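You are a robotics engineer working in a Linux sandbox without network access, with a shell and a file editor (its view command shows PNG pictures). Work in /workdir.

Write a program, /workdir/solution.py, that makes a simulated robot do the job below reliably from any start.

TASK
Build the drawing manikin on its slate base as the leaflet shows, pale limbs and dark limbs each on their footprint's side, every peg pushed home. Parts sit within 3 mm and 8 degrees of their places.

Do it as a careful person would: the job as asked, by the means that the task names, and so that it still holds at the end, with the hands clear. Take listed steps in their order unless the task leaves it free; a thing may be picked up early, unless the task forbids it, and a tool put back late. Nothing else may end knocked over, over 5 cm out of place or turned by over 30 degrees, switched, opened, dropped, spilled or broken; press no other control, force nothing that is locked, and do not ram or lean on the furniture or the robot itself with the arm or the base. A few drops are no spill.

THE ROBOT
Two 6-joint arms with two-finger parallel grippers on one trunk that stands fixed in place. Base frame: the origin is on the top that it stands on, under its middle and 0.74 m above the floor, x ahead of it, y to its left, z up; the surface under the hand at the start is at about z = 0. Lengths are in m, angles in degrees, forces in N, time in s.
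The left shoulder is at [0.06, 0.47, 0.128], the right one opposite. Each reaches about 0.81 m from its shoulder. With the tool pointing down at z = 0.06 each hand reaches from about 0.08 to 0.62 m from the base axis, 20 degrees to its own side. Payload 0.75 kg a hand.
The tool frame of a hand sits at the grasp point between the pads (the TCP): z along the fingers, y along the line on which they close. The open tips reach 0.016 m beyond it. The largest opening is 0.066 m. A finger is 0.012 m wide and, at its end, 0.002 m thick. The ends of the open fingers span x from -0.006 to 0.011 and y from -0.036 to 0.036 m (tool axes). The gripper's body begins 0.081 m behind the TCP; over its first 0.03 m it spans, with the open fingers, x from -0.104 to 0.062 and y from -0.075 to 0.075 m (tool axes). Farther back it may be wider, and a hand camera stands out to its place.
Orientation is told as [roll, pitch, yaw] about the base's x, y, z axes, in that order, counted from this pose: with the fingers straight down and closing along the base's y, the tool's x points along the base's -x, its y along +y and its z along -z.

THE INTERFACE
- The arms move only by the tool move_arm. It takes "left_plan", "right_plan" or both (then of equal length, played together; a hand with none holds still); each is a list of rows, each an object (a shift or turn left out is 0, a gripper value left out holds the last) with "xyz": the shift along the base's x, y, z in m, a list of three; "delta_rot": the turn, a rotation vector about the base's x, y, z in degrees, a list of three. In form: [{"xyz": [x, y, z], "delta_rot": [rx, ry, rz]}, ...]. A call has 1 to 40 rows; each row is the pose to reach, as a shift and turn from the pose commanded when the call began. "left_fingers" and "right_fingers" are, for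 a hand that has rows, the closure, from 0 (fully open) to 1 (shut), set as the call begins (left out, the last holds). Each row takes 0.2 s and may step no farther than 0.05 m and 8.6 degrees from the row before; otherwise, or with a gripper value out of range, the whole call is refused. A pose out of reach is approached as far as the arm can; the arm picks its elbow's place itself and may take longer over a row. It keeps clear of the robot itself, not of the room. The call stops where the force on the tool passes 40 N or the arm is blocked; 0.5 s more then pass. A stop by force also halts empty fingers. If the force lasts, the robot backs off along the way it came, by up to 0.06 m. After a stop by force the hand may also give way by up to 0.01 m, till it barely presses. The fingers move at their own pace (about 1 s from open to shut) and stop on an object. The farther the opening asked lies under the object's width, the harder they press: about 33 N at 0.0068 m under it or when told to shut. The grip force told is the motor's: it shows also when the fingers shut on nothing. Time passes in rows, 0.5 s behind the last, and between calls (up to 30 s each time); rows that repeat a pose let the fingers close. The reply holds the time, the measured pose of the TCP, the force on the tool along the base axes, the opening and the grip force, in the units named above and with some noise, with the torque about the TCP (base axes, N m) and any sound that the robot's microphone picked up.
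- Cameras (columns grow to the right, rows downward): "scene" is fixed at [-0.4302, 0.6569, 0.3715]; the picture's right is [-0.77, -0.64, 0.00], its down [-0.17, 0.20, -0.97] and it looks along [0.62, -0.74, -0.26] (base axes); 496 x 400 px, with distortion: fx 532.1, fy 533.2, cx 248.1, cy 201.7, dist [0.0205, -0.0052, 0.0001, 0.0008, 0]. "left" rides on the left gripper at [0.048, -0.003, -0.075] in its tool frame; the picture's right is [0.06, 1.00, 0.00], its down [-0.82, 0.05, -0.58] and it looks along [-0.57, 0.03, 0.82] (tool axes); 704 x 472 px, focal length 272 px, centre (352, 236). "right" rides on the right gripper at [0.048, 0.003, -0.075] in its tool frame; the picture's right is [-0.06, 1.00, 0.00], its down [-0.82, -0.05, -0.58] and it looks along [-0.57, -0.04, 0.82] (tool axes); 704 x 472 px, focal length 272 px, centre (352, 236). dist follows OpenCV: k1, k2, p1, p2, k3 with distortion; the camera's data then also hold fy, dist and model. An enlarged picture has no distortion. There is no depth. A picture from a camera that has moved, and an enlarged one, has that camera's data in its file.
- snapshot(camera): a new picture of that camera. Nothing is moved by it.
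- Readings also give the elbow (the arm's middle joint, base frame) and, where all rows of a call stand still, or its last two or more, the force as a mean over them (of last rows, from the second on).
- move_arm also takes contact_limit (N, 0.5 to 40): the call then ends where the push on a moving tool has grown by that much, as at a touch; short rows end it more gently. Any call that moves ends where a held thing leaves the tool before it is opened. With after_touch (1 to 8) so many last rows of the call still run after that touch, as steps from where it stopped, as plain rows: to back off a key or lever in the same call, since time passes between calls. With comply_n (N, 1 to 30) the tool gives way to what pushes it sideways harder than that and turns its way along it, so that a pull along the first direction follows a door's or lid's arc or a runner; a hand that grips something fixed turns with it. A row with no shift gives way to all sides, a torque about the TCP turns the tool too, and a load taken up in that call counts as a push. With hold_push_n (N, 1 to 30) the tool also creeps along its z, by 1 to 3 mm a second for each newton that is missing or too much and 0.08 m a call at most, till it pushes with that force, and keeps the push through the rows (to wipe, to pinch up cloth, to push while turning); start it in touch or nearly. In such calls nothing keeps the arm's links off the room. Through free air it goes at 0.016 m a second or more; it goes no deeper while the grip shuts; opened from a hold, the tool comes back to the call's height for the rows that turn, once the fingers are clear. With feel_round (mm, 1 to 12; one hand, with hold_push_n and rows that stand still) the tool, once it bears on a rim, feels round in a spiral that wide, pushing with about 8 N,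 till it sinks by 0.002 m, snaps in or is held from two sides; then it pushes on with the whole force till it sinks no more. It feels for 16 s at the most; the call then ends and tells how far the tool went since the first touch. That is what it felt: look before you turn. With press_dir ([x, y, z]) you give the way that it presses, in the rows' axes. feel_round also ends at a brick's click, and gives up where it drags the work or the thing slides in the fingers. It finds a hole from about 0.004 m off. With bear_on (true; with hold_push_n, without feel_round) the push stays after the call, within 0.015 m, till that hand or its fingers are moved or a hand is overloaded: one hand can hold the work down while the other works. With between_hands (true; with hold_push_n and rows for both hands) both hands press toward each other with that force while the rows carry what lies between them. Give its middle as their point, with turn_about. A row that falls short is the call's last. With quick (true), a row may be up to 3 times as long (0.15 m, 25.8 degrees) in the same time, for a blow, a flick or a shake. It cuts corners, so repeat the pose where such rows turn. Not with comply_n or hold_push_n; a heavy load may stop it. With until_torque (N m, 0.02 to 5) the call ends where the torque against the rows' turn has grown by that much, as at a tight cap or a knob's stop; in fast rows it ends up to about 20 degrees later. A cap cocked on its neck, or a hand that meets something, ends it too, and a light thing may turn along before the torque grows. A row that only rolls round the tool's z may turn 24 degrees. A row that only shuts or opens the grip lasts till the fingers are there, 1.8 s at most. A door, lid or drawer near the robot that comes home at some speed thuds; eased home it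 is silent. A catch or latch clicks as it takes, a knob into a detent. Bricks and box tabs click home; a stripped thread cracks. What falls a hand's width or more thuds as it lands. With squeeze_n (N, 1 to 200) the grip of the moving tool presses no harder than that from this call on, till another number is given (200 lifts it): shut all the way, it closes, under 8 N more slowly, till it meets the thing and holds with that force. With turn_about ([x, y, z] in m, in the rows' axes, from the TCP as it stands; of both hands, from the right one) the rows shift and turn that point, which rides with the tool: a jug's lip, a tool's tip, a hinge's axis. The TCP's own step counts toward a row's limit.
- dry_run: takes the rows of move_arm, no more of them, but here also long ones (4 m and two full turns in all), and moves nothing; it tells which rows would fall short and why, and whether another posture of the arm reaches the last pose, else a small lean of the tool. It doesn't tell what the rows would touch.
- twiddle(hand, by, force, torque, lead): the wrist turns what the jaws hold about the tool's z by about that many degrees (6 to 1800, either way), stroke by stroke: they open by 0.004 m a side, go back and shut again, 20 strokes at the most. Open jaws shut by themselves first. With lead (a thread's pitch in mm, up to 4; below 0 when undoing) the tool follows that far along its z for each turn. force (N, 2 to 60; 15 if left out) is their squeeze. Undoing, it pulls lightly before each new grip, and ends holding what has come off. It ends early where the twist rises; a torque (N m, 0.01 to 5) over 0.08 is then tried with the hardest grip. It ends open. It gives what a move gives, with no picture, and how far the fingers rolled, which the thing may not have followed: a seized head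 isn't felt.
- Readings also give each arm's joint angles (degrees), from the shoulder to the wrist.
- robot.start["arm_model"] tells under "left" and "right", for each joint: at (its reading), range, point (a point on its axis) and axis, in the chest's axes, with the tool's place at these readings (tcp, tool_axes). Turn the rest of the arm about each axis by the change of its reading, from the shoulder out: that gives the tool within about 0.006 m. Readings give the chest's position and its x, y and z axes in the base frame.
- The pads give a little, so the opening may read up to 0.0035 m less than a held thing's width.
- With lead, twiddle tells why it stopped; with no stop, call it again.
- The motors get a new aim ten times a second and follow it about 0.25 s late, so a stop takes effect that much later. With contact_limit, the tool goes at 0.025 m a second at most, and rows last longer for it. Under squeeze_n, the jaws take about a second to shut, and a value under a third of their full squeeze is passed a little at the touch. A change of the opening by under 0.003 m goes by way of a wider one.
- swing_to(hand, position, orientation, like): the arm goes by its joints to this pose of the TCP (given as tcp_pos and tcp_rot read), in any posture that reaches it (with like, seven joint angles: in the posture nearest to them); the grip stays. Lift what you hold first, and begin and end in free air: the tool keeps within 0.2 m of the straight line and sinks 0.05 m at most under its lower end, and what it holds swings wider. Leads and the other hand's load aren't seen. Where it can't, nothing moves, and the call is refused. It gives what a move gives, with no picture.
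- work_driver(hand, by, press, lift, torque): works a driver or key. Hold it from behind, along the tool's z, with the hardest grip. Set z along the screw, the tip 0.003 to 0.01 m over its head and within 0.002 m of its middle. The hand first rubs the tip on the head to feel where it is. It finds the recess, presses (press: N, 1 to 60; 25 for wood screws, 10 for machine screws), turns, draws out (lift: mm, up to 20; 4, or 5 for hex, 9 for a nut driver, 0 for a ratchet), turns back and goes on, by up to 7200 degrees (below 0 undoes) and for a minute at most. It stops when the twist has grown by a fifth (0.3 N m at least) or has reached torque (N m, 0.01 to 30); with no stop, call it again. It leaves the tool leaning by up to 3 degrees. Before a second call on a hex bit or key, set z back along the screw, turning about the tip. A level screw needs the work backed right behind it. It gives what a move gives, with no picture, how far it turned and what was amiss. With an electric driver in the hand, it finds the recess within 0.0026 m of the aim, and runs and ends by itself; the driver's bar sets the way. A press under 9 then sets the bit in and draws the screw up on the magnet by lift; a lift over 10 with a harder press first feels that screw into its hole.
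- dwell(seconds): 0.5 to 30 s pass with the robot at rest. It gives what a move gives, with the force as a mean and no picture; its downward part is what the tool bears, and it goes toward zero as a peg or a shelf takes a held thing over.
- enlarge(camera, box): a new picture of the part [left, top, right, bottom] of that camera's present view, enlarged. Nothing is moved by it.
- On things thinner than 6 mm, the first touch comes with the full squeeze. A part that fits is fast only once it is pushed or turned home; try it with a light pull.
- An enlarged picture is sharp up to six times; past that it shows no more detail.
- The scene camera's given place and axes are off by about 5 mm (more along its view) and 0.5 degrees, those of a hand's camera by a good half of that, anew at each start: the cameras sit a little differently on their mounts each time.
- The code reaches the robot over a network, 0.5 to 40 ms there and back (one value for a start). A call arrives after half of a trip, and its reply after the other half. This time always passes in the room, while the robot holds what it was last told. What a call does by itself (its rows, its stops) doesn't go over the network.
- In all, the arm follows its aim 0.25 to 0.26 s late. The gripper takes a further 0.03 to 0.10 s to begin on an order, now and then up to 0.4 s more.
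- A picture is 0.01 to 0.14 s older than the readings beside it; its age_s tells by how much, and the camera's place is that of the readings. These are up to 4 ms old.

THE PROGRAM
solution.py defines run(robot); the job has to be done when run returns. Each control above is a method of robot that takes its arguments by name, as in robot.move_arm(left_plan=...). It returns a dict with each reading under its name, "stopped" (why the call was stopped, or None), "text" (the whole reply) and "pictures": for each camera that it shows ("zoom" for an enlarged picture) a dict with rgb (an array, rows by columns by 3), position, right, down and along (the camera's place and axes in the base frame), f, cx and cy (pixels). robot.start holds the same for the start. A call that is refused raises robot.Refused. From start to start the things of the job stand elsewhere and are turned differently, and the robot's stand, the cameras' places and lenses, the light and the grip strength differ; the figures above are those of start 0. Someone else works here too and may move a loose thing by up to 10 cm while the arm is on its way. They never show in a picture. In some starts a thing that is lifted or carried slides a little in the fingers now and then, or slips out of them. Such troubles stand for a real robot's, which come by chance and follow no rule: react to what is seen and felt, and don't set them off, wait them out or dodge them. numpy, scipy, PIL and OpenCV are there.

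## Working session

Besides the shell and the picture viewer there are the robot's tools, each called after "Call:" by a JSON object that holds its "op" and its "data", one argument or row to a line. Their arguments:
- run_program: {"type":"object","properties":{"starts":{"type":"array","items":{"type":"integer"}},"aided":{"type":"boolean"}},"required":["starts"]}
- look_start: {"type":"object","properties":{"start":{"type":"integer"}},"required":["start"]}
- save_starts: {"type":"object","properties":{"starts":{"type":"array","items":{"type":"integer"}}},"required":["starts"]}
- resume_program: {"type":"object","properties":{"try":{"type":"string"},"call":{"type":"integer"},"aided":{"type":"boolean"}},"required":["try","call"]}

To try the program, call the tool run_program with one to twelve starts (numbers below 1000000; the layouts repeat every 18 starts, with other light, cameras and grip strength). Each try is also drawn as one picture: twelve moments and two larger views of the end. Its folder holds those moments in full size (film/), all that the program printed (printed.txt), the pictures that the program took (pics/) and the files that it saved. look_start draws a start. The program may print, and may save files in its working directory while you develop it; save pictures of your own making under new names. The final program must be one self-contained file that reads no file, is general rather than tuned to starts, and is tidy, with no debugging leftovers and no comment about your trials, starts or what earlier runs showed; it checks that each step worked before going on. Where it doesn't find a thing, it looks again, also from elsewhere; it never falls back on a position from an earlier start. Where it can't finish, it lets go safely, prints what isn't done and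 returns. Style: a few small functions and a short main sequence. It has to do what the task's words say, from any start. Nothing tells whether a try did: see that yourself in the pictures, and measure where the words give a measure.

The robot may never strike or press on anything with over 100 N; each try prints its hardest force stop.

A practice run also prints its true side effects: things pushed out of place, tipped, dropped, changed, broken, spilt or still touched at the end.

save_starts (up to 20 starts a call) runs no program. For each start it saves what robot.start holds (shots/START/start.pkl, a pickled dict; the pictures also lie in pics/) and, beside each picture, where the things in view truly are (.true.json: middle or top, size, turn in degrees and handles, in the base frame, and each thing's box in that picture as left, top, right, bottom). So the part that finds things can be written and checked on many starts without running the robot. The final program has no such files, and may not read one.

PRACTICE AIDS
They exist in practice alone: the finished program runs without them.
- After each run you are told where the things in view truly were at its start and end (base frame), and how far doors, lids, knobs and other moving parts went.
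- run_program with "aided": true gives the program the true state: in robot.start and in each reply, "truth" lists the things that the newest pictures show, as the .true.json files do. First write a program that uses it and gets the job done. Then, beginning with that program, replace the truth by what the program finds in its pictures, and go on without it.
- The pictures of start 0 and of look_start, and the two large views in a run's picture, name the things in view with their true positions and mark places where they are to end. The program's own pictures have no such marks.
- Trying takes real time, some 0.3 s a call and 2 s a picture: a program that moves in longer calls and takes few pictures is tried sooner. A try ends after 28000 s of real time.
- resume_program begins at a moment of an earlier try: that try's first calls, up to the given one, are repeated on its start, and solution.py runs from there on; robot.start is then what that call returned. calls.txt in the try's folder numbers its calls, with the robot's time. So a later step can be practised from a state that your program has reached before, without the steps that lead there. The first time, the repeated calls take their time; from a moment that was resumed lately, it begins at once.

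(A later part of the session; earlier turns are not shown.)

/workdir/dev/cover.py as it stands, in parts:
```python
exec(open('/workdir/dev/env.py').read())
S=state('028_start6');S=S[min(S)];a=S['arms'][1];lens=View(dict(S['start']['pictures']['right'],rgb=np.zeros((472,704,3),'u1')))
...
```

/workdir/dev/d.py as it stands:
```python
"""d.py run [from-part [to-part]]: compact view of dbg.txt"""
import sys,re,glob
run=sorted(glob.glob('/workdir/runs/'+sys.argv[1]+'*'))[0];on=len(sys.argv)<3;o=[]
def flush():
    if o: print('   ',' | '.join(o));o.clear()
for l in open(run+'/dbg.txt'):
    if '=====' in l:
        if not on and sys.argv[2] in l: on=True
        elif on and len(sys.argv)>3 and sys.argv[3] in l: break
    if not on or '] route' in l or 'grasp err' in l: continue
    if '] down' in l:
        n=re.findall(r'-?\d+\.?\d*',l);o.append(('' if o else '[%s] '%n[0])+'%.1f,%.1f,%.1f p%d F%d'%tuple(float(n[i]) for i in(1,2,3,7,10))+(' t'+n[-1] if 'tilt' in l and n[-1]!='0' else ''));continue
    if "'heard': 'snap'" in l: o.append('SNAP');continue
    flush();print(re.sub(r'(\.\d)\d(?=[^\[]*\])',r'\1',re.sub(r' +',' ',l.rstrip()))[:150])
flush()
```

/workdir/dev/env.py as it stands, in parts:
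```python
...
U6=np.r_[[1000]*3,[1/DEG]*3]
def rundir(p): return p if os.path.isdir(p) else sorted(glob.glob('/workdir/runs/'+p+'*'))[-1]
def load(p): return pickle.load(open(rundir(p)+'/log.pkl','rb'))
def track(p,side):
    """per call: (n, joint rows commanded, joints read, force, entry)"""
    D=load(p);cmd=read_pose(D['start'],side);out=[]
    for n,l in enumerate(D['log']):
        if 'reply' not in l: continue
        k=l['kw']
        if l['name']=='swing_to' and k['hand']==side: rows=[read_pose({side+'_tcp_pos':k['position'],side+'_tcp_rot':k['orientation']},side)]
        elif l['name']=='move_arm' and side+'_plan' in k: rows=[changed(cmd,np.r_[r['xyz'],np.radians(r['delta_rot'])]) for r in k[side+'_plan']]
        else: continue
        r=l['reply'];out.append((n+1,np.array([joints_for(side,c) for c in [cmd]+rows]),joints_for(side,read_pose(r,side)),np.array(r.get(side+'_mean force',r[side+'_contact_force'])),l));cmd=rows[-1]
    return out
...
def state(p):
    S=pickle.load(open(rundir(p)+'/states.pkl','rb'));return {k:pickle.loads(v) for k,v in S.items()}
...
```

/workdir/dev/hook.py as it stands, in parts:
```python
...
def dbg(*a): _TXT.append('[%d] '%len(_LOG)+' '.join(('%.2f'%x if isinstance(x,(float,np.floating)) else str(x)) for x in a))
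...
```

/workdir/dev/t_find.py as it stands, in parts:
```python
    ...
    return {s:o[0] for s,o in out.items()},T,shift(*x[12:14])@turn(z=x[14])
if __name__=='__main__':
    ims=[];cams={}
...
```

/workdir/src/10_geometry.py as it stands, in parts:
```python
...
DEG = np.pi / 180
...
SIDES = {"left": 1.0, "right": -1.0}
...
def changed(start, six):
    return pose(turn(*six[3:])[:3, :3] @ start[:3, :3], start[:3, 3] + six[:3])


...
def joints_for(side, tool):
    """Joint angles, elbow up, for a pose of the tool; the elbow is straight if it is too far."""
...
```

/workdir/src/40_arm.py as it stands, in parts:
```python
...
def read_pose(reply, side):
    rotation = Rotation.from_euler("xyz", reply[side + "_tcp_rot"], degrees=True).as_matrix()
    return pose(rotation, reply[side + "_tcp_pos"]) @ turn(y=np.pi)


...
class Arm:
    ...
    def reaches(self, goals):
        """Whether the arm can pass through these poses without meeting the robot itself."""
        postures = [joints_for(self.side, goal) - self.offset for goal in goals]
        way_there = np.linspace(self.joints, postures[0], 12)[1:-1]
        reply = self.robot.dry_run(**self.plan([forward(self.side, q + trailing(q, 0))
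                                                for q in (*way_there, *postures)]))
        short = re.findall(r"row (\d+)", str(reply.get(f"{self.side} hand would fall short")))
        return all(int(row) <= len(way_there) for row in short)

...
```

Call:
{"op": "run_program", "data": {
  "starts": [0,1,2,3,4,5,8,9,11,12,14,15],
  "aided": true
}}

```text
start 0: the program ran to its end; ended at 809 s after 603 calls; force stops 0; side effects: none; picture: runs/029_start0/film.png
truly, at the start (base frame, m): manikin base middle [0.185, -0.041, 0.015], turned -71.0 degrees; pale manikin upper arm middle [0.122, 0.189, 0.022], turned 100.0 degrees; pale manikin forearm middle [0.188, 0.126, 0.042], turned -80.0 degrees; pale manikin hand middle [0.068, 0.178, 0.028], turned -80.0 degrees; dark manikin upper arm middle [0.096, -0.269, 0.022], turned -91.0 degrees; dark manikin forearm middle [0.152, -0.196, 0.042], turned -91.0 degrees; dark manikin hand middle [0.041, -0.266, 0.028], turned 89.0 degrees; manikin pelvis middle [0.214, 0.272, 0.039], turned -80.0 degrees; pale manikin foot middle [0.069, 0.11, 0.027], turned -80.0 degrees; pale manikin shin middle [0.192, 0.192, 0.051], turned -80.0 degrees; pale manikin thigh middle [0.251, 0.141, 0.053], turned -80.0 degrees; dark manikin foot middle [0.032, -0.199, 0.027], turned -91.0 degrees; dark manikin shin middle [0.166, -0.261, 0.051], turned -91.0 degrees; dark manikin thigh middle [0.217, -0.201, 0.053], turned -91.0 degrees; manikin chest middle [0.2, -0.336, 0.045], turned -1.0 degrees; manikin neck middle [0.055, 0.25, 0.023], turned -80.0 degrees
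truly, at the end (base frame, m): manikin base middle [0.185, -0.041, 0.015], turned -71.0 degrees; pale manikin upper arm middle [0.163, 0.024, 0.303], turned 108.0 degrees; pale manikin forearm middle [0.154, 0.051, 0.338], turned -47.0 degrees; pale manikin hand middle [0.155, 0.05, 0.38], turned -71.0 degrees; dark manikin upper arm middle [0.207, -0.107, 0.303], turned -72.0 degrees; dark manikin forearm middle [0.273, -0.348, 0.008], turned 56.0 degrees; dark manikin hand middle [0.343, 0.07, 0.005], turned 151.0 degrees; manikin pelvis middle [0.185, -0.041, 0.231], turned -71.0 degrees; pale manikin foot middle [0.17, -0.028, 0.04], turned -71.0 degrees; pale manikin shin middle [0.18, -0.025, 0.09], turned -88.0 degrees; pale manikin thigh middle [0.18, -0.025, 0.167], turned -76.0 degrees; dark manikin foot middle [0.181, -0.061, 0.04], turned -71.0 degrees; dark manikin shin middle [0.19, -0.057, 0.09], turned -57.0 degrees; dark manikin thigh middle [0.19, -0.057, 0.167], turned -61.0 degrees; manikin chest middle [0.185, -0.041, 0.287], turned -72.0 degrees; manikin neck middle [0.185, -0.041, 0.327], turned -168.0 degrees
the pelvis is not where it was

start 1: the program ran to its end; ended at 744 s after 570 calls; force stops 0; side effects: none; picture: runs/029_start1/film.png
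truly, at the start (base frame, m): manikin base middle [0.157, -0.002, 0.015], turned -104.0 degrees; pale manikin upper arm middle [0.129, 0.211, 0.022], turned 95.0 degrees; pale manikin forearm middle [0.19, 0.142, 0.042], turned -85.0 degrees; pale manikin hand middle [0.074, 0.205, 0.028], turned -85.0 degrees; dark manikin upper arm middle [0.12, -0.265, 0.022], turned -94.0 degrees; dark manikin forearm middle [0.18, -0.196, 0.042], turned -94.0 degrees; dark manikin hand middle [0.065, -0.259, 0.028], turned 86.0 degrees; manikin pelvis middle [0.228, 0.286, 0.039], turned -85.0 degrees; pale manikin foot middle [0.07, 0.138, 0.027], turned -85.0 degrees; pale manikin shin middle [0.199, 0.208, 0.051], turned -85.0 degrees; pale manikin thigh middle [0.254, 0.152, 0.053], turned -85.0 degrees; dark manikin foot middle [0.06, -0.192, 0.027], turned -94.0 degrees; dark manikin shin middle [0.19, -0.262, 0.051], turned -94.0 degrees; dark manikin thigh middle [0.244, -0.205, 0.053], turned -94.0 degrees; manikin chest middle [0.219, -0.339, 0.045], turned -4.0 degrees; manikin neck middle [0.068, 0.278, 0.023], turned -85.0 degrees
truly, at the end (base frame, m): manikin base middle [0.156, -0.002, 0.015], turned -103.0 degrees; pale manikin upper arm middle [0.173, 0.064, 0.303], turned 76.0 degrees; pale manikin forearm middle [0.18, 0.092, 0.338], turned -23.0 degrees; pale manikin hand middle [0.181, 0.09, 0.38], turned -93.0 degrees; dark manikin upper arm middle [0.139, -0.069, 0.303], turned -104.0 degrees; dark manikin forearm middle [0.132, -0.097, 0.338], turned -91.0 degrees; dark manikin hand middle [0.132, -0.095, 0.38], turned 75.0 degrees; manikin pelvis middle [0.156, -0.003, 0.231], turned -104.0 degrees; pale manikin foot middle [0.151, 0.017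, 0.04], turned -104.0 degrees; pale manikin shin middle [0.16, 0.014, 0.09], turned -97.0 degrees; pale manikin thigh middle [0.161, 0.014, 0.167], turned -82.0 degrees; dark manikin foot middle [0.143, -0.016, 0.04], turned -104.0 degrees; dark manikin shin middle [0.152, -0.019, 0.09], turned -80.0 degrees; dark manikin thigh middle [0.152, -0.019, 0.167], turned -96.0 degrees; manikin chest middle [0.156, -0.003, 0.287], turned -104.0 degrees; manikin neck middle [0.156, -0.003, 0.327], turned -144.0 degrees

start 2: the program ran to its end; ended at 473 s after 388 calls; force stops 0; side effects: none; picture: runs/029_start2/film.png
truly, at the start (base frame, m): manikin base middle [0.158, -0.058, 0.015], turned -89.0 degrees; pale manikin upper arm middle [0.127, 0.187, 0.022], turned 99.0 degrees; pale manikin forearm middle [0.192, 0.122, 0.042], turned -81.0 degrees; pale manikin hand middle [0.073, 0.176, 0.028], turned -81.0 degrees; dark manikin upper arm middle [0.119, -0.273, 0.022], turned -94.0 degrees; dark manikin forearm middle [0.179, -0.204, 0.042], turned -94.0 degrees; dark manikin hand middle [0.064, -0.267, 0.028], turned 86.0 degrees; manikin pelvis middle [0.22, 0.268, 0.039], turned -81.0 degrees; pale manikin foot middle [0.073, 0.109, 0.027], turned -81.0 degrees; pale manikin shin middle [0.197, 0.189, 0.051], turned -81.0 degrees; pale manikin thigh middle [0.256, 0.137, 0.053], turned -81.0 degrees; dark manikin foot middle [0.059, -0.199, 0.027], turned -94.0 degrees; dark manikin shin middle [0.189, -0.27, 0.051], turned -94.0 degrees; dark manikin thigh middle [0.244, -0.214, 0.053], turned -94.0 degrees; manikin chest middle [0.218, -0.347, 0.045], turned -4.0 degrees; manikin neck middle [0.062, 0.249, 0.023], turned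 -81.0 degrees
truly, at the end (base frame, m): manikin base middle [0.158, -0.058, 0.015], turned -89.0 degrees; pale manikin upper arm middle [0.126, 0.187, 0.022], turned 99.0 degrees; pale manikin forearm middle [0.192, 0.122, 0.042], turned -81.0 degrees; pale manikin hand middle [0.072, 0.177, 0.028], turned -81.0 degrees; dark manikin upper arm middle [0.118, -0.274, 0.022], turned -95.0 degrees; dark manikin forearm middle [0.179, -0.205, 0.042], turned -95.0 degrees; dark manikin hand middle [0.064, -0.268, 0.028], turned 85.0 degrees; manikin pelvis middle [0.158, -0.058, 0.231], turned -88.0 degrees; pale manikin foot middle [0.148, -0.041, 0.04], turned -89.0 degrees; pale manikin shin middle [0.158, -0.041, 0.09], turned -94.0 degrees; pale manikin thigh middle [0.158, -0.041, 0.167], turned -83.0 degrees; dark manikin foot middle [0.149, -0.075, 0.04], turned -88.0 degrees; dark manikin shin middle [0.159, -0.075, 0.09], turned -64.0 degrees; dark manikin thigh middle [0.159, -0.075, 0.167], turned -77.0 degrees; manikin chest middle [0.158, -0.058, 0.287], turned -88.0 degrees; manikin neck middle [0.158, -0.058, 0.327], turned -173.0 degrees
no grip reaches the head
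no grip reaches the head
no grip reaches the head
the head is not built on

start 3: the program ran to its end; ended at 782 s after 585 calls; force stops 0; side effects: doll dark hand is still touched; picture: runs/029_start3/film.png
truly, at the start (base frame, m): manikin base middle [0.173, 0.023, 0.015], turned -101.0 degrees; pale manikin upper arm middle [0.103, 0.235, 0.022], turned 97.0 degrees; pale manikin forearm middle [0.166, 0.168, 0.042], turned -83.0 degrees; pale manikin hand middle [0.048, 0.226, 0.028], turned -83.0 degrees; dark manikin upper arm middle [0.115, -0.263, 0.022], turned -91.0 degrees; dark manikin forearm middle [0.171, -0.19, 0.042], turned -91.0 degrees; dark manikin hand middle [0.06, -0.261, 0.028], turned 89.0 degrees; manikin pelvis middle [0.199, 0.313, 0.039], turned -83.0 degrees; pale manikin foot middle [0.046, 0.159, 0.027], turned -83.0 degrees; pale manikin shin middle [0.173, 0.234, 0.051], turned -83.0 degrees; pale manikin thigh middle [0.23, 0.181, 0.053], turned -83.0 degrees; dark manikin foot middle [0.051, -0.194, 0.027], turned -91.0 degrees; dark manikin shin middle [0.185, -0.256, 0.051], turned -91.0 degrees; dark manikin thigh middle [0.236, -0.196, 0.053], turned -91.0 degrees; manikin chest middle [0.219, -0.331, 0.045], turned -1.0 degrees; manikin neck middle [0.04, 0.299, 0.023], turned -83.0 degrees
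truly, at the end (base frame, m): manikin base middle [0.173, 0.023, 0.015], turned -101.0 degrees; pale manikin upper arm middle [0.183, 0.091, 0.303], turned 81.0 degrees; pale manikin forearm middle [0.188, 0.119, 0.338], turned -92.0 degrees; pale manikin hand middle [0.188, 0.117, 0.38], turned -99.0 degrees; dark manikin upper arm middle [0.143, -0.401, 0.014], turned -65.0 degrees; dark manikin hand middle [0.158, -0.071, 0.399], turned 80.0 degrees; manikin pelvis middle [0.172, 0.023, 0.231], turned -100.0 degrees; pale manikin foot middle [0.166, 0.042, 0.04], turned -102.0 degrees; pale manikin shin middle [0.176, 0.04, 0.09], turned -92.0 degrees; pale manikin thigh middle [0.176, 0.04, 0.167], turned -77.0 degrees; dark manikin foot middle [0.16, 0.008, 0.04], turned -101.0 degrees; dark manikin shin middle [0.169, 0.006, 0.09], turned -89.0 degrees; dark manikin thigh middle [0.169, 0.006, 0.167], turned -55.0 degrees; manikin chest middle [0.172, 0.023, 0.287], turned -99.0 degrees; manikin neck middle [0.172, 0.023, 0.327], turned -170.0 degrees; manikin head middle [0.172, 0.023, 0.353], turned 35.0 degrees
the pelvis is not where it was
the figure is not where it was
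the dark hand is not built on

start 4: the program ran to its end; ended at 726 s after 544 calls; force stops 0; side effects: none; picture: runs/029_start4/film.png
truly, at the start (base frame, m): manikin base middle [0.17, 0.041, 0.015], turned -73.0 degrees; pale manikin upper arm middle [0.1, 0.257, 0.022], turned 89.0 degrees; pale manikin forearm middle [0.153, 0.182, 0.042], turned -91.0 degrees; pale manikin hand middle [0.045, 0.257, 0.028], turned -91.0 degrees; dark manikin upper arm middle [0.148, -0.207, 0.022], turned -83.0 degrees; dark manikin forearm middle [0.193, -0.127, 0.042], turned -83.0 degrees; dark manikin hand middle [0.093, -0.213, 0.028], turned 97.0 degrees; manikin pelvis middle [0.207, 0.321, 0.039], turned -91.0 degrees; pale manikin foot middle [0.033, 0.19, 0.027], turned -91.0 degrees; pale manikin shin middle [0.17, 0.246, 0.051], turned -91.0 degrees; pale manikin thigh middle [0.218, 0.185, 0.053], turned -91.0 degrees; dark manikin foot middle [0.075, -0.147, 0.027], turned -83.0 degrees; dark manikin shin middle [0.216, -0.19, 0.051], turned -83.0 degrees; dark manikin thigh middle [0.258, -0.124, 0.053], turned -83.0 degrees; manikin chest middle [0.26, -0.26, 0.045], turned 7.0 degrees; manikin neck middle [0.047, 0.33, 0.023], turned -91.0 degrees
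truly, at the end (base frame, m): manikin base middle [0.17, 0.041, 0.015], turned -73.0 degrees; pale manikin upper arm middle [0.149, 0.107, 0.303], turned 108.0 degrees; pale manikin forearm middle [0.14, 0.134, 0.338], turned -27.0 degrees; pale manikin hand middle [0.141, 0.133, 0.38], turned -68.0 degrees; dark manikin upper arm middle [0.191, -0.024, 0.303], turned -72.0 degrees; dark manikin forearm middle [0.2, -0.052, 0.338], turned -94.0 degrees; dark manikin hand middle [0.199, -0.05, 0.38], turned 109.0 degrees; manikin pelvis middle [0.17, 0.041, 0.231], turned -72.0 degrees; pale manikin foot middle [0.155, 0.054, 0.04], turned -73.0 degrees; pale manikin shin middle [0.165, 0.057, 0.09], turned -103.0 degrees; pale manikin thigh middle [0.165, 0.057, 0.167], turned -119.0 degrees; dark manikin foot middle [0.165, 0.022, 0.04], turned -73.0 degrees; dark manikin shin middle [0.175, 0.025, 0.09], turned -34.0 degrees; dark manikin thigh middle [0.175, 0.025, 0.167], turned -21.0 degrees; manikin chest middle [0.17, 0.041, 0.287], turned 108.0 degrees; manikin neck middle [0.17, 0.041, 0.327], turned 135.0 degrees

start 5: the program ran to its end; ended at 687 s after 496 calls; force stops 0; side effects: none; picture: runs/029_start5/film.png
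truly, at the start (base frame, m): manikin base middle [0.18, 0.04, 0.015], turned -102.0 degrees; pale manikin upper arm middle [0.09, 0.264, 0.022], turned 95.0 degrees; pale manikin forearm middle [0.151, 0.195, 0.042], turned -85.0 degrees; pale manikin hand middle [0.035, 0.258, 0.028], turned -85.0 degrees; dark manikin upper arm middle [0.15, -0.192, 0.022], turned -83.0 degrees; dark manikin forearm middle [0.196, -0.112, 0.042], turned -83.0 degrees; dark manikin hand middle [0.095, -0.197, 0.028], turned 97.0 degrees; manikin pelvis middle [0.189, 0.339, 0.039], turned -85.0 degrees; pale manikin foot middle [0.031, 0.19, 0.027], turned -85.0 degrees; pale manikin shin middle [0.16, 0.261, 0.051], turned -85.0 degrees; pale manikin thigh middle [0.215, 0.205, 0.053], turned -85.0 degrees; dark manikin foot middle [0.077, -0.132, 0.027], turned -83.0 degrees; dark manikin shin middle [0.218, -0.175, 0.051], turned -83.0 degrees; dark manikin thigh middle [0.261, -0.11, 0.053], turned -83.0 degrees; manikin chest middle [0.262, -0.246, 0.045], turned 7.0 degrees; manikin neck middle [0.029, 0.331, 0.023], turned -85.0 degrees
truly, at the end (base frame, m): manikin base middle [0.18, 0.04, 0.015], turned -102.0 degrees; pale manikin upper arm middle [0.194, 0.107, 0.303], turned 78.0 degrees; pale manikin forearm middle [0.201, 0.135, 0.338], turned -111.0 degrees; pale manikin hand middle [0.2, 0.133, 0.38], turned -100.0 degrees; dark manikin upper arm middle [0.165, -0.027, 0.303], turned -102.0 degrees; dark manikin forearm middle [0.159, -0.056, 0.338], turned -94.0 degrees; dark manikin hand middle [0.159, -0.053, 0.38], turned 77.0 degrees; manikin pelvis middle [0.18, 0.04, 0.231], turned -102.0 degrees; pale manikin foot middle [0.174, 0.059, 0.04],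 turned -103.0 degrees; pale manikin shin middle [0.183, 0.057, 0.09], turned -84.0 degrees; pale manikin thigh middle [0.183, 0.057, 0.167], turned -80.0 degrees; dark manikin foot middle [0.166, 0.026, 0.04], turned -102.0 degrees; dark manikin shin middle [0.176, 0.024, 0.09], turned -87.0 degrees; dark manikin thigh middle [0.176, 0.023, 0.167], turned -85.0 degrees; manikin chest middle [0.18, 0.04, 0.287], turned -102.0 degrees; manikin neck middle [0.18, 0.04, 0.327], turned 96.0 degrees

start 8: the program ran to its end; ended at 580 s after 466 calls; force stops 0; side effects: doll pale arm is still touched; picture: runs/029_start8/film.png
truly, at the start (base frame, m): manikin base middle [0.176, 0.009, 0.015], turned -107.0 degrees; pale manikin upper arm middle [0.11, 0.235, 0.022], turned 96.0 degrees; pale manikin forearm middle [0.172, 0.167, 0.042], turned -84.0 degrees; pale manikin hand middle [0.056, 0.228, 0.028], turned -84.0 degrees; dark manikin upper arm middle [0.131, -0.204, 0.022], turned -95.0 degrees; dark manikin forearm middle [0.192, -0.135, 0.042], turned -95.0 degrees; dark manikin hand middle [0.076, -0.198, 0.028], turned 85.0 degrees; manikin pelvis middle [0.208, 0.311, 0.039], turned -84.0 degrees; pale manikin foot middle [0.053, 0.16, 0.027], turned -84.0 degrees; pale manikin shin middle [0.181, 0.233, 0.051], turned -84.0 degrees; pale manikin thigh middle [0.237, 0.178, 0.053], turned -84.0 degrees; dark manikin foot middle [0.072, -0.13, 0.027], turned -95.0 degrees; dark manikin shin middle [0.201, -0.201, 0.051], turned -95.0 degrees; dark manikin thigh middle [0.256, -0.145, 0.053], turned -95.0 degrees; manikin chest middle [0.23, -0.279, 0.045], turned -5.0 degrees; manikin neck middle [0.048, 0.3, 0.023], turned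 -84.0 degrees
truly, at the end (base frame, m): manikin base middle [0.176, 0.009, 0.015], turned -107.0 degrees; pale manikin upper arm middle [0.223, 0.076, 0.371], turned 73.0 degrees; pale manikin forearm middle [0.171, 0.168, 0.042], turned -84.0 degrees; pale manikin hand middle [0.055, 0.229, 0.028], turned -84.0 degrees; dark manikin upper arm middle [0.131, -0.204, 0.022], turned -95.0 degrees; dark manikin forearm middle [0.192, -0.136, 0.042], turned -95.0 degrees; dark manikin hand middle [0.076, -0.198, 0.028], turned 85.0 degrees; manikin pelvis middle [0.176, 0.009, 0.231], turned -107.0 degrees; pale manikin foot middle [0.171, 0.029, 0.04], turned -108.0 degrees; pale manikin shin middle [0.181, 0.026, 0.09], turned -99.0 degrees; pale manikin thigh middle [0.181, 0.026, 0.167], turned -88.0 degrees; dark manikin foot middle [0.161, -0.004, 0.04], turned -107.0 degrees; dark manikin shin middle [0.171, -0.007, 0.09], turned -82.0 degrees; dark manikin thigh middle [0.171, -0.007, 0.167], turned -97.0 degrees; manikin chest middle [0.176, 0.009, 0.287], turned -107.0 degrees; manikin neck middle [0.176, 0.009, 0.327], turned -179.0 degrees
the pale upper arm does not go home
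the pale upper arm is not built on

start 9: the program ran to its end; ended at 505 s after 390 calls; force stops 0; side effects: none; picture: runs/029_start9/film.png
truly, at the start (base frame, m): manikin base middle [0.154, 0.066, 0.015], turned -99.0 degrees; pale manikin upper arm middle [0.116, 0.267, 0.022], turned 90.0 degrees; pale manikin forearm middle [0.171, 0.193, 0.042], turned -90.0 degrees; pale manikin hand middle [0.061, 0.265, 0.028], turned -90.0 degrees; dark manikin upper arm middle [0.107, -0.186, 0.022], turned -93.0 degrees; dark manikin forearm middle [0.166, -0.116, 0.042], turned -93.0 degrees; dark manikin hand middle [0.052, -0.181, 0.028], turned 87.0 degrees; manikin pelvis middle [0.221, 0.333, 0.039], turned -90.0 degrees; pale manikin foot middle [0.051, 0.198, 0.027], turned -90.0 degrees; pale manikin shin middle [0.186, 0.258, 0.051], turned -90.0 degrees; pale manikin thigh middle [0.236, 0.198, 0.053], turned -90.0 degrees; dark manikin foot middle [0.045, -0.114, 0.027], turned -93.0 degrees; dark manikin shin middle [0.177, -0.181, 0.051], turned -93.0 degrees; dark manikin thigh middle [0.23, -0.124, 0.053], turned -93.0 degrees; manikin chest middle [0.208, -0.258, 0.045], turned -3.0 degrees; manikin neck middle [0.061, 0.338, 0.023], turned -90.0 degrees
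truly, at the end (base frame, m): manikin base middle [0.154, 0.066, 0.015], turned -99.0 degrees; pale manikin upper arm middle [0.116, 0.267, 0.022], turned 90.0 degrees; pale manikin forearm middle [0.171, 0.193, 0.042], turned -90.0 degrees; pale manikin hand middle [0.061, 0.265, 0.028], turned -90.0 degrees; dark manikin upper arm middle [0.107, -0.186, 0.022], turned -93.0 degrees; dark manikin forearm middle [0.166, -0.116, 0.042], turned -93.0 degrees; dark manikin hand middle [0.052, -0.181, 0.028], turned 87.0 degrees; manikin pelvis middle [0.154, 0.066, 0.231], turned -99.0 degrees; pale manikin foot middle [0.147, 0.085, 0.04], turned -99.0 degrees; pale manikin shin middle [0.157, 0.083, 0.09], turned -98.0 degrees; pale manikin thigh middle [0.157, 0.083, 0.167], turned -115.0 degrees; dark manikin foot middle [0.142, 0.051, 0.04], turned -99.0 degrees; dark manikin shin middle [0.151, 0.05, 0.09], turned -75.0 degrees; dark manikin thigh middle [0.151, 0.049, 0.167], turned -87.0 degrees; manikin chest middle [0.154, 0.066, 0.287], turned -100.0 degrees; manikin neck middle [0.061, 0.338, 0.023], turned -90.0 degrees
the dark foot is not where it was
the right arm stopped: stopped in row 10 (right hand): the held thing left the tool; the commanded pose is now the measured one
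no grip reaches the neck
no grip reaches the neck
no grip reaches the neck
the neck is not built on

start 11: the program ran to its end; ended at 634 s after 490 calls; force stops 0; side effects: doll pale arm is still touched; picture: runs/029_start11/film.png
truly, at the start (base frame, m): manikin base middle [0.157, 0.011, 0.015], turned -72.0 degrees; pale manikin upper arm middle [0.141, 0.228, 0.022], turned 85.0 degrees; pale manikin forearm middle [0.19, 0.15, 0.042], turned -95.0 degrees; pale manikin hand middle [0.086, 0.231, 0.028], turned -95.0 degrees; dark manikin upper arm middle [0.116, -0.239, 0.022], turned -99.0 degrees; dark manikin forearm middle [0.182, -0.175, 0.042], turned -99.0 degrees; dark manikin hand middle [0.062, -0.228, 0.028], turned 81.0 degrees; manikin pelvis middle [0.251, 0.285, 0.039], turned -95.0 degrees; pale manikin foot middle [0.07, 0.165, 0.027], turned -95.0 degrees; pale manikin shin middle [0.21, 0.213, 0.051], turned -95.0 degrees; pale manikin thigh middle [0.255, 0.149, 0.053], turned -95.0 degrees; dark manikin foot middle [0.062, -0.161, 0.027], turned -99.0 degrees; dark manikin shin middle [0.186, -0.241, 0.051], turned -99.0 degrees; dark manikin thigh middle [0.245, -0.19, 0.053], turned -99.0 degrees; manikin chest middle [0.209, -0.321, 0.045], turned -9.0 degrees; manikin neck middle [0.092, 0.303, 0.023], turned -95.0 degrees
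truly, at the end (base frame, m): manikin base middle [0.157, 0.011, 0.015], turned -72.0 degrees; pale manikin upper arm middle [0.153, 0.092, 0.363], turned 108.0 degrees; pale manikin forearm middle [0.19, 0.149, 0.042], turned -95.0 degrees; pale manikin hand middle [0.086, 0.23, 0.028], turned -91.0 degrees; dark manikin upper arm middle [0.116, -0.239, 0.022], turned -99.0 degrees; dark manikin forearm middle [0.182, -0.175, 0.042], turned -99.0 degrees; dark manikin hand middle [0.062, -0.229, 0.028], turned 81.0 degrees; manikin pelvis middle [0.158, 0.011, 0.231], turned -72.0 degrees; pale manikin foot middle [0.143, 0.025, 0.04], turned -72.0 degrees; pale manikin shin middle [0.152, 0.028, 0.09], turned -104.0 degrees; pale manikin thigh middle [0.152, 0.028, 0.167], turned -118.0 degrees; dark manikin foot middle [0.153, -0.008, 0.04], turned -72.0 degrees; dark manikin shin middle [0.163, -0.005, 0.09], turned -55.0 degrees; dark manikin thigh middle [0.163, -0.005, 0.167], turned -57.0 degrees; manikin chest middle [0.158, 0.011, 0.287], turned -72.0 degrees; manikin neck middle [0.158, 0.011, 0.327], turned 16.0 degrees
the left arm stopped: stopped in row 2 (left hand): the held thing left the tool; the commanded pose is now the measured one
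the pale upper arm does not go home
the pale upper arm is not built on

start 12: the program ran to its end; ended at 438 s after 327 calls; force stops 0; side effects: none; picture: runs/029_start12/film.png
truly, at the start (base frame, m): manikin base middle [0.21, -0.058, 0.015], turned -75.0 degrees; pale manikin upper arm middle [0.104, 0.188, 0.022], turned 99.0 degrees; pale manikin forearm middle [0.17, 0.124, 0.042], turned -81.0 degrees; pale manikin hand middle [0.05, 0.178, 0.028], turned -81.0 degrees; dark manikin upper arm middle [0.132, -0.281, 0.022], turned -91.0 degrees; dark manikin forearm middle [0.189, -0.208, 0.042], turned -91.0 degrees; dark manikin hand middle [0.077, -0.278, 0.028], turned 89.0 degrees; manikin pelvis middle [0.197, 0.27, 0.039], turned -81.0 degrees; pale manikin foot middle [0.05, 0.11, 0.027], turned -81.0 degrees; pale manikin shin middle [0.174, 0.19, 0.051], turned -81.0 degrees; pale manikin thigh middle [0.233, 0.139, 0.053], turned -81.0 degrees; dark manikin foot middle [0.069, -0.211, 0.027], turned -91.0 degrees; dark manikin shin middle [0.202, -0.274, 0.051], turned -91.0 degrees; dark manikin thigh middle [0.254, -0.215, 0.053], turned -91.0 degrees; manikin chest middle [0.235, -0.35, 0.045], turned -1.0 degrees; manikin neck middle [0.038, 0.25, 0.023], turned -81.0 degrees
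truly, at the end (base frame, m): manikin base middle [0.21, -0.058, 0.015], turned -75.0 degrees; pale manikin upper arm middle [0.103, 0.188, 0.022], turned 99.0 degrees; pale manikin forearm middle [0.169, 0.124, 0.042], turned -81.0 degrees; pale manikin hand middle [0.049, 0.177, 0.028], turned -81.0 degrees; dark manikin upper arm middle [0.132, -0.281, 0.022], turned -92.0 degrees; dark manikin forearm middle [0.188, -0.209, 0.042], turned -91.0 degrees; dark manikin hand middle [0.077, -0.278, 0.028], turned 88.0 degrees; manikin pelvis middle [0.21, -0.059, 0.231], turned -76.0 degrees; pale manikin foot middle [0.196, -0.044, 0.04], turned -76.0 degrees; pale manikin shin middle [0.206, -0.042, 0.09], turned -95.0 degrees; pale manikin thigh middle [0.206, -0.042, 0.167], turned -83.0 degrees; dark manikin foot middle [0.205, -0.077, 0.04], turned -75.0 degrees; dark manikin shin middle [0.214, -0.075, 0.09], turned -48.0 degrees; dark manikin thigh middle [0.214, -0.075, 0.167], turned -31.0 degrees; manikin chest middle [0.21, -0.059, 0.287], turned -76.0 degrees; manikin neck middle [0.21, -0.059, 0.327], turned -173.0 degrees
no grip reaches the head
no grip reaches the head
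no grip reaches the head
the head is not built on

start 14: the program ran to its end; ended at 745 s after 540 calls; force stops 0; side effects: none; picture: runs/029_start14/film.png
truly, at the start (base frame, m): manikin base middle [0.167, 0.006, 0.015], turned -64.0 degrees; pale manikin upper arm middle [0.109, 0.226, 0.022], turned 87.0 degrees; pale manikin forearm middle [0.161, 0.149, 0.042], turned -93.0 degrees; pale manikin hand middle [0.054, 0.226, 0.028], turned -93.0 degrees; dark manikin upper arm middle [0.104, -0.237, 0.022], turned -77.0 degrees; dark manikin forearm middle [0.141, -0.153, 0.042], turned -77.0 degrees; dark manikin hand middle [0.05, -0.247, 0.028], turned 103.0 degrees; manikin pelvis middle [0.217, 0.287, 0.039], turned -93.0 degrees; pale manikin foot middle [0.041, 0.16, 0.027], turned -93.0 degrees; pale manikin shin middle [0.179, 0.214, 0.051], turned -93.0 degrees; pale manikin thigh middle [0.226, 0.151, 0.053], turned -93.0 degrees; dark manikin foot middle [0.025, -0.184, 0.027], turned -77.0 degrees; dark manikin shin middle [0.17, -0.213, 0.051], turned -77.0 degrees; dark manikin thigh middle [0.206, -0.143, 0.053], turned -77.0 degrees; manikin chest middle [0.221, -0.278, 0.045], turned 13.0 degrees; manikin neck middle [0.057, 0.299, 0.023], turned -93.0 degrees
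truly, at the end (base frame, m): manikin base middle [0.168, 0.005, 0.015], turned -64.0 degrees; pale manikin upper arm middle [0.138, 0.068, 0.303], turned 115.0 degrees; pale manikin forearm middle [0.125, 0.094, 0.338], turned -67.0 degrees; pale manikin hand middle [0.126, 0.092, 0.38], turned -64.0 degrees; dark manikin upper arm middle [0.197, -0.057, 0.303], turned -65.0 degrees; dark manikin forearm middle [0.209, -0.083, 0.338], turned -82.0 degrees; dark manikin hand middle [0.208, -0.081, 0.38], turned 114.0 degrees; manikin pelvis middle [0.167, 0.006, 0.231], turned -65.0 degrees; pale manikin foot middle [0.151, 0.016, 0.04], turned -64.0 degrees; pale manikin shin middle [0.16, 0.021, 0.09], turned -111.0 degrees; pale manikin thigh middle [0.16, 0.021, 0.167], turned -125.0 degrees; dark manikin foot middle [0.166, -0.014, 0.04], turned -64.0 degrees; dark manikin shin middle [0.175, -0.01, 0.09], turned -48.0 degrees; dark manikin thigh middle [0.175, -0.01, 0.167], turned -21.0 degrees; manikin chest middle [0.167, 0.006, 0.287], turned -65.0 degrees; manikin neck middle [0.167, 0.006, 0.327], turned 0.0 degrees

start 15: the program ran to its end; ended at 468 s after 366 calls; force stops 0; side effects: none; picture: runs/029_start15/film.png
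truly, at the start (base frame, m): manikin base middle [0.214, -0.057, 0.015], turned -52.0 degrees; pale manikin upper arm middle [0.099, 0.215, 0.022], turned 85.0 degrees; pale manikin forearm middle [0.148, 0.137, 0.042], turned -95.0 degrees; pale manikin hand middle [0.044, 0.218, 0.028], turned -95.0 degrees; dark manikin upper arm middle [0.121, -0.275, 0.022], turned -90.0 degrees; dark manikin hand middle [0.066, -0.273, 0.028], turned 90.0 degrees; manikin pelvis middle [0.209, 0.272, 0.039], turned -95.0 degrees; pale manikin foot middle [0.028, 0.152, 0.027], turned -95.0 degrees; pale manikin shin middle [0.168, 0.2, 0.051], turned -95.0 degrees; pale manikin thigh middle [0.213, 0.136, 0.053], turned -95.0 degrees; dark manikin foot middle [0.056, -0.206, 0.027], turned -90.0 degrees; dark manikin shin middle [0.191, -0.266, 0.051], turned -90.0 degrees; dark manikin thigh middle [0.241, -0.206, 0.053], turned -90.0 degrees; manikin chest middle [0.226, -0.341, 0.045], turned 0.0 degrees; manikin neck middle [0.05, 0.29, 0.023], turned -95.0 degrees; manikin head middle [0.066, -0.346, 0.031], turned -90.0 degrees
truly, at the end (base frame, m): manikin base middle [0.214, -0.057, 0.015], turned -52.0 degrees; pale manikin upper arm middle [0.1, 0.214, 0.022], turned 85.0 degrees; pale manikin forearm middle [0.148, 0.136, 0.042], turned -95.0 degrees; pale manikin hand middle [0.045, 0.217, 0.028], turned -95.0 degrees; dark manikin upper arm middle [0.121, -0.275, 0.022], turned -90.0 degrees; dark manikin forearm middle [0.176, -0.202, 0.042], turned -90.0 degrees; dark manikin hand middle [0.066, -0.273, 0.028], turned 90.0 degrees; manikin pelvis middle [0.214, -0.057, 0.231], turned -52.0 degrees; pale manikin foot middle [0.196, -0.05, 0.04], turned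 -52.0 degrees; pale manikin shin middle [0.204, -0.044, 0.09], turned -88.0 degrees; pale manikin thigh middle [0.204, -0.044, 0.167], turned -114.0 degrees; dark manikin foot middle [0.217, -0.077, 0.04], turned -52.0 degrees; dark manikin shin middle [0.225, -0.07, 0.09], turned -21.0 degrees; dark manikin thigh middle [0.225, -0.07, 0.167], turned -5.0 degrees; manikin chest middle [0.214, -0.057, 0.287], turned -51.0 degrees; manikin neck middle [0.214, -0.057, 0.327], turned 35.0 degrees
no grip reaches the head
no grip reaches the head
no grip reaches the head
the head is not built on
```

```bash
cd /workdir && python3 dev/d.py 029_start8 "pale upper" | cut -c1-330 | grep -v "costs\|locate" | head -32; echo; python3 dev/d.py 029_start11 "pale upper" | cut -c1-330 | grep -v "costs\|locate"| head -24
```

```text
[370] ===== pale upper arm 370
[371] grip left 20.00 [-76.4 -13.2 149.4 -6.7 24.0 13.7] [-66.8 6.9 67.5 -12.9 89.9 38.6]
[384] width 22.60 24.00
[387] figure [-2.6 1.1 0.1 0.1 -0.0 0.3] 0.82
[387] held [-0.8 -0.0 0.2 0.2 -0.3 0.6] 0.89
[389] figure [ 0.1 0.1 0.4 -0.0 0. -0.1 ] 0.83
[389] held [-0.0 0.1 -0.0 -0.7 0.1 0.0] 0.83
    [390] -1.9,0.7,30.1 p0 F-8 | -1.1,1.0,30.4 p1 F-1 | 0.2,-0.1,26.7 p2 F-8 | 1.5,-1.6,24.6 p2 F12 | 0.9,-1.0,22.1 p2 F12 | 0.5,-0.2,20.6 p2 F12 | 0.3,-0.0,19.6 p2 F11 | 0.2,0.1,19.6 p2 F11 | 0.1,0.2,19.1 p2 F11 | 0.1,0.3,19.1 p2 F10
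[401] figure [-0.0 -0.1 0.2 0.0 -0.0 0.0] 0.85
[401] held [ 0.0 0.0 -0.0 -0.5 0.0 0.1] 0.81
[401] gap [ 0.5 2.4 23.4] TRUE [-2.1 -0.8 24.1 -0. ] tilt 1
[404] figure [ 0.0 0.1 -0.4 -0.0 0.0 0.0] 0.84
[404] held [-0. -0.2 -0.0 -0.2 -0.0 0.3] 0.89
[406] figure [-0.0 -0.1 0.1 -0.0 -0.0 -0.2] 0.82
[406] held [ 0.0 0.1 0.1 -0.4 0.3 -0.0] 0.82
    [407] -1.4,0.6,30.7 p0 F4 | -0.1,-0.2,26.4 p1 F-11 | 0.4,0.1,26.9 p1 F11 | -0.4,2.2,26.6 p2 F-8 | 0.4,0.3,27.0 p2 F9 | 0.4,0.2,27.0 p2 F9
[414] figure [ 0.6 0.5 0.4 -0.1 0.0 -0.1] 0.84
[414] held [ 0.0 0.0 0.1 -0.4 0.1 0.1] 0.83
[414] gap [ 0.2 1.4 32.6] TRUE [-2.4 0.2 33.1 -0. ] tilt 2
[417] figure [-0.7 -0.5 -0.7 0.2 -0.0 0.4] 0.85
[417] held [-0.0 -0.2 -0.3 -0.2 -0.4 0.3] 0.89
[419] figure [ 0.2 0.3 0.7 -0.0 -0.0 0. ] 0.85
[419] held [ 0.2 0.1 0.6 0.0 0.9 -0.1] 0.87
    [420] -1.2,-0.9,32.0 p0 F11 | -1.0,-0.2,31.9 p1 F-3 | -0.7,2.7,32.9 p2 F-11 | -0.6,2.4,33.4 p2 F-2 | -0.5,1.8,33.8 p2 F-5
[426] figure [ 0.3 0.7 0.0 -0.2 0.0 -0.1] 0.82
[426] held [-0.2 0.0 -0.3 0.0 -0.6 -0.0] 0.87
[426] gap [-0.2 2.6 42.1] TRUE [-4.1 -1.3 43. -0. ] tilt 3
[429] figure [-0.6 -1.0 -0.7 0.2 -0.0 0.1] 0.85
[429] held [-0.0 -0.2 -0.2 -0.3 -0.3 0.2] 0.89
[431] figure [ 0.0 0.1 0.2 -0.0 -0.0 0.0] 0.85
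[431] held [ 0.0 0.1 0.3 0.0 0.3 -0.0] 0.86
    [432] 0.2,-0.6,32.6 p0 F8 | -0.7,0.3,32.6 p1 F-6 | 0.2,0.5,32.9 p2 F-4 | 0.1,0.9,32.9 p2 F-7 | 0.2,1.0,33.1 p2 F-7

[370] ===== pale upper arm 370
[371] grip left 20.00 [-67.6 -10.2 145.7 -18.8 27.7 41.4] [-79.6 1.9 73.7 3.0 84.6 -8.5]
[378] width 22.40 24.00
[379] MOVED pale manikin upper arm [0.11, 0.28, 0.02] [0.19, 0.26, 0.04] 85.00 -79.00 146
[380] MOVED pale manikin upper arm [0.19, 0.26, 0.04] [0.1, 0.23, 0.08] -79.00 -92.00 115
[380] NOTE move_arm {'stopped': 'stopped in row 2 (left hand): the held thing left the tool; the commanded pose is now the measured one', 'stopped in 
[380] TROUBLE the left arm stopped: stopped in row 2 (left hand): the held thing left the tool; the commanded pose is now the measured one
[391] seen pale upper arm 0.84 vs truth [-6.6 -0.5 6.4 0.2 0. 1.2] tilt 115
[391] seen pale forearm 0.85 vs truth [-0.6 1.6 0.8 -0.1 -0. 94.8] tilt 0
[391] seen pale hand 0.86 vs truth [-1.7 -0.2 0.7 0. -0.1 0.9] tilt 0
[392] grip left 15.00 [ -78.1 -3.5 136.7 3.7 61.7 -169.5 ] [-79.1 5.6 68.0 2.1 91.4 -8.0]
[399] width 22.00 24.00
[402] figure [-3.4 2.1 2.5 0.0 0.1 0.5] 0.70
[402] held [ 0.3 0.1 0.3 -0.8 -0.7 -1.8] 0.56
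[404] figure [-0.1 -1.2 -2.2 0.1 -0.0 -0.3 ] 0.82
[404] held [-0.0 0.3 1.7 -0.4 -1.6 0.2] 0.61
    [405] -0.3,-0.3,22.4 p0 F-11 | 0.0,-0.4,20.7 p0 F11 | -0.2,0.6,20.3 p0 F12 t1 | -0.0,0.2,20.0 p1 F1 t1 | -1.1,0.8,19.6 p2 F6 t2 | -0.2,0.5,19.5 p2 F1 t2 | 0.2,0.3,19.6 p2 F11 t1
[413] figure [ 0.1 1.1 -0.1 -0.2 -0.0 -0.1] 0.78
[413] held [ 0.5 0.3 -0.0 -0.1 0.5 0.6] 0.66
[413] gap [-0.1 1.2 20.0] TRUE [-1.8 -2.9 17.1 1. ] tilt 93
[416] figure [ 0.1 -1.0 0.4 0.1 0.0 0.1 ] 0.80
[416] held [ 0.6 0.5 2.2 -0.2 1.6 -0.5] 0.60
[418] figure [-0.0 -0.5 -0.9 0.0 0. -0.1] 0.78
[418] held [-0.1 -0.3 -1.2 0.2 0.4 0.1] 0.67
```

```bash
cd /workdir && cat > dev/odd.py <<'E'
"""odd.py prefix: unusual lines of all runs with that prefix"""
import re,sys,glob,numpy as np
for r in sorted(glob.glob('/workdir/runs/'+sys.argv[1]+'*')):
    print(r.split('/')[-1]);part='';last=0
    for l in open(r+'/dbg.txt'):
        l=re.sub(r'(\.\d)\d(?=[^\[]*\])',r'\1',re.sub(' +',' ',l.strip()))
        if '=====' in l: part=l.split('=====')[1].strip()
        n=np.array(re.findall(r'-?\d+\.?\d*',l),float)
        if '] held' in l and (np.abs(n[1:4]).max()>2.2 or np.abs(n[4:7]).max()>2.5 or n[7]<0.62): print('  ',part,l)
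        if '] check' in l and (np.abs(n[1:4]).max()>2 or np.abs(n[4:7]).max()>3 or min(n[7:9])<0.6): print('  ',part,l)
        if 'NOTE' in l and 'snap' not in l or 'MOVED' in l or 'Error' in l or 'REFUSED' in l: print('  ',part,l[:170])
E
python3 dev/odd.py 029
```

```text
029_start0
   pelvis 214 [219] MOVED manikin pelvis [0.24, 0.22, 0.09] [0.2, 0.26, 0.09] -80.00 -90.00 0
   dark forearm 474 [500] NOTE move_arm {'heard': 'thud, thud'}
   dark forearm 474 [501] MOVED dark manikin forearm [0.29, -0.21, 0.08] [0.23, -0.38, 0.08] -101.00 56.00 92
   dark forearm 474 [502] check [ 0.4 -0.1 0.2 0.1 0.3 0.0] 0.77 0.03 TRUE [ 221.9 -16.7 -330.7 127. ] tilt 92
   pale hand 503 [531] check [-0. 0. -0. -0. 0. -0.] 0.82 0.00 TRUE [-1.2 1.3 -0.5 0. ] tilt 1
   dark hand 532 [597] NOTE move_arm {'heard': 'thud'}
   dark hand 532 [599] check [-0.4 -0.3 -0.7 -0.0 0.1 -1.2] 0.73 0.09 TRUE [-148.7 187.2 -375.5 42. ] tilt 98
029_start1
   dark forearm 451 [484] check [-0.1 0.0 -2.3 -0.4 -0.1 -0.1] 0.77 0.77 TRUE [ 0.7 -1. -0.7 12. ] tilt 1
   pale hand 485 [534] held [-0.0 0.0 -0.0 0.3 0.0 -0.0] 0.60
   dark hand 538 [566] check [-0.4 -0.9 -0.4 0.8 0.1 3.8] 0.70 0.58 TRUE [ 1.4 -2.5 -0.5 -2. ] tilt 1
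029_start11
   pale upper arm 370 [379] MOVED pale manikin upper arm [0.11, 0.28, 0.02] [0.19, 0.26, 0.04] 85.00 -79.00 146
   pale upper arm 370 [380] MOVED pale manikin upper arm [0.19, 0.26, 0.04] [0.1, 0.23, 0.08] -79.00 -92.00 115
   pale upper arm 370 [380] NOTE move_arm {'stopped': 'stopped in row 2 (left hand): the held thing left the tool; the commanded pose is now the measured one', 'stopped in row 2 (left hand)': 
   pale upper arm 370 [402] held [ 0.3 0.1 0.3 -0.8 -0.7 -1.8] 0.56
   pale upper arm 370 [404] held [-0.0 0.3 1.7 -0.4 -1.6 0.2] 0.61
   pale upper arm 370 [416] held [ 0.6 0.5 2.2 -0.2 1.6 -0.5] 0.60
   pale upper arm 370 [447] held [-0.7 -0.3 -0.1 0.2 3.3 0.0] 0.76
029_start12
029_start14
   chest 249 [275] check [-0.1 0.2 -0.8 0.0 -0.2 -0.0] 0.59 0.87 TRUE [-0.4 -0.9 0.8 0. ] tilt 0
   pale hand 483 [508] check [-0. 0. -0. -0. 0. -0.] 0.83 0.00 TRUE [-1.6 1.3 -0.5 0. ] tilt 1
029_start15
029_start2
029_start3
   pelvis 213 [218] MOVED manikin pelvis [0.19, 0.33, 0.09] [0.17, 0.22, 0.09] -83.00 -105.00 0
   dark forearm 466 [512] held [ 0.4 -0.1 0.9 0.3 0.0 -0.1] 0.52
   dark forearm 466 [512] held [-0.7 -0.1 0.3 0.0 10.7 0.6] 0.79
   dark forearm 466 [513] NOTE move_arm {'heard': 'thud'}
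   dark forearm 466 [514] MOVED dark manikin upper arm [0.15, -0.37, 0.09] [0.13, -0.41, 0.04] -76.00 -65.00 115
   dark forearm 466 [526] NOTE move_arm {'heard': 'thud'}
   dark forearm 466 [528] check [-1.1 -1.3 0.0 0.1 0.4 -0.8] 0.68 0.33 TRUE [ 47.4 53.5 -330.7 -44. ] tilt 92
029_start4
029_start5
   dark hand 463 [492] check [-0.1 -0.5 0.5 -0.1 -0.1 2.0] 0.76 0.59 TRUE [ 0.8 -1.2 -0.5 -1. ] tilt 1
029_start8
   neck 290 [298] NOTE move_arm {'left hand out of reach, approached as far as the arm can': "row 7 (row 7: the arm would meet the robot's body; short by 0.005 m and 0.0 degrees)"}
029_start9
   dark foot 79 [84] MOVED dark manikin foot [0.05, -0.14, 0.07] [0.09, -0.19, 0.07] -93.00 -100.00 0
   chest 271 [281] MOVED manikin chest [0.28, -0.29, 0.05] [0.29, -0.2, 0.05] -3.00 -1.00 0
   chest 271 [281] NOTE move_arm {'stopped': 'stopped in row 10 (right hand): the held thing left the tool; the commanded pose is now the measured one', 'stopped in row 10 (right hand
```

```bash
cd /workdir && cat > dev/dry.py <<'E'
exec(open('/workdir/dev/env.py').read())
def dry(run):
    D=load(run);cmd={s:read_pose(D['start'],s) for s in SIDES};out=[]
    for n,l in enumerate(D['log']):
        if 'reply' not in l: continue
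        k=l['kw']
        for side in SIDES:
            if l['name']=='swing_to' and k['hand']==side: cmd[side]=read_pose({side+'_tcp_pos':k['position'],side+'_tcp_rot':k['orientation']},side)
            elif side+'_plan' in k:
                rows=[changed(cmd[side],np.r_[r['xyz'],np.radians(r['delta_rot'])]) for r in k[side+'_plan']]
                if l['name']=='move_arm': cmd[side]=rows[-1]
                else: out.append((n+1,side,rows,l['reply']))
    return out
if __name__=='__main__':
  for run,a,b in (('029_start2',300,345),('029_start9',330,362),('029_start12',300,320),('029_start15',300,335)):
    print(run,[l.strip() for l in open(rundir(run)+'/dbg.txt') if 'costs' in l][-2:])
    S=state(run);S=S[max(S)];print([p['pose'][:3,3]*1000 for p in S['parts'][8:10] if p['pose'] is not None])
    for n,side,rows,r in [d for d in dry(run) if a<d[0]<b][::3]:
        print(n,joints_for(side,rows[-2])/DEG,rows[-2][:3,3]*1000,str(r.get(side+' hand would fall short'))[:150])
E
python3 dev/dry.py
```

```text
029_start2 ['[370] costs [(5.6, 40), (5.7, 35), (5.8, 35), (5.9, 40)]', '[385] costs [(inf, 40), (inf, 40), (inf, 40), (inf, 40)]']
[array([  61.82, -342.66,    8.63])]
304 [-113.98    4.35  134.24   31.21   67.67 -148.73] [ 61.24 237.16  36.12] None
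335 [  73.93   -4.83  142.38   11.57   77.58 -167.83] [  56.84 -339.54   49.85] row 11, 12, 13, 14 (row 11: joint 6 at its end (1 is at the shoulder); short by 0.002 m and 23.0 degrees; another posture of the arm reaches the last 
338 [  56.19   -0.19  143.51   22.13   79.89 -162.19] [  61.07 -335.21   50.65] row 12, 13, 14 (row 12: the arm would meet the robot's body; short by 0.027 m and 0.0 degrees; no clear posture reaches the last pose from here)
341 [120.46  -0.5  144.01 -17.44  79.61 165.5 ] [  57.   -348.75   46.85] row 12, 13, 14 (row 12: the arm would meet the robot's body; short by 0.052 m and 0.0 degrees; no clear posture reaches the last pose from here)
344 [  63.34    6.19  138.5    17.67   84.71 -167.18] [  60.3  -334.84   50.41] row 12, 13, 14 (row 12: the arm would meet the robot's body; short by 0.011 m and 0.0 degrees; no clear posture reaches the last pose from here; it do
029_start9 ['[381] costs [(6.2, 35), (8.0, 30), (8.9, 45), (9.1, 50)]', '[387] costs [(inf, 35), (inf, 35), (inf, 35), (inf, 35)]']
[array([ 65.83, 336.64,   9.22]), array([  46.09, -255.63,   13.16])]
029_start12 ['[319] costs [(7.6, 35), (8.4, 40), (9.4, 45), (10.8, 50)]', '[324] costs [(inf, 40), (inf, 40), (inf, 40), (inf, 40)]']
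[array([  78.62, -351.41,    8.39])]
302 [  63.13   -6.75  144.7    11.73   75.96 -168.43] [  77.43 -348.42   47.03] row 11, 12, 13, 14 (row 11: joint 6 at its end (1 is at the shoulder); short by 0.002 m and 23.0 degrees; no clear posture reaches the last pose from 
305 [  51.79    4.39  141.32   17.72   82.52 -168.71] [  80.73 -346.2    46.9 ] row 12, 13, 14 (row 12: the arm would meet the robot's body; short by 0.034 m and 0.0 degrees; no clear posture reaches the last pose from here)
313 [  62.06   -2.4   142.63   12.19   78.72 -169.8 ] [  78.1  -347.57   47.08] row 11, 12, 13, 14 (row 11: joint 6 at its end (1 is at the shoulder); short by 0.002 m and 21.0 degrees; no clear posture reaches the last pose from 
316 [  50.89    8.63  139.55   18.07   85.17 -170.01] [  81.57 -345.6    46.66] row 12, 13, 14 (row 12: the arm would meet the robot's body; short by 0.033 m and 0.0 degrees; no clear posture reaches the last pose from here)
029_start15 ['[355] costs [(7.1, 40), (7.2, 35), (8.0, 35), (8.0, 40)]', '[363] costs [(inf, 40), (inf, 40), (inf, 40), (inf, 40)]']
[array([  66.77, -347.4 ,    8.15])]
332 [104.8   -1.82 142.3  -10.93  77.99 169.46] [  65.33 -345.19   44.13] row 12, 13, 14 (row 12: the arm would meet the robot's body; short by 0.042 m and 0.0 degrees; no clear posture reaches the last pose from here)
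```

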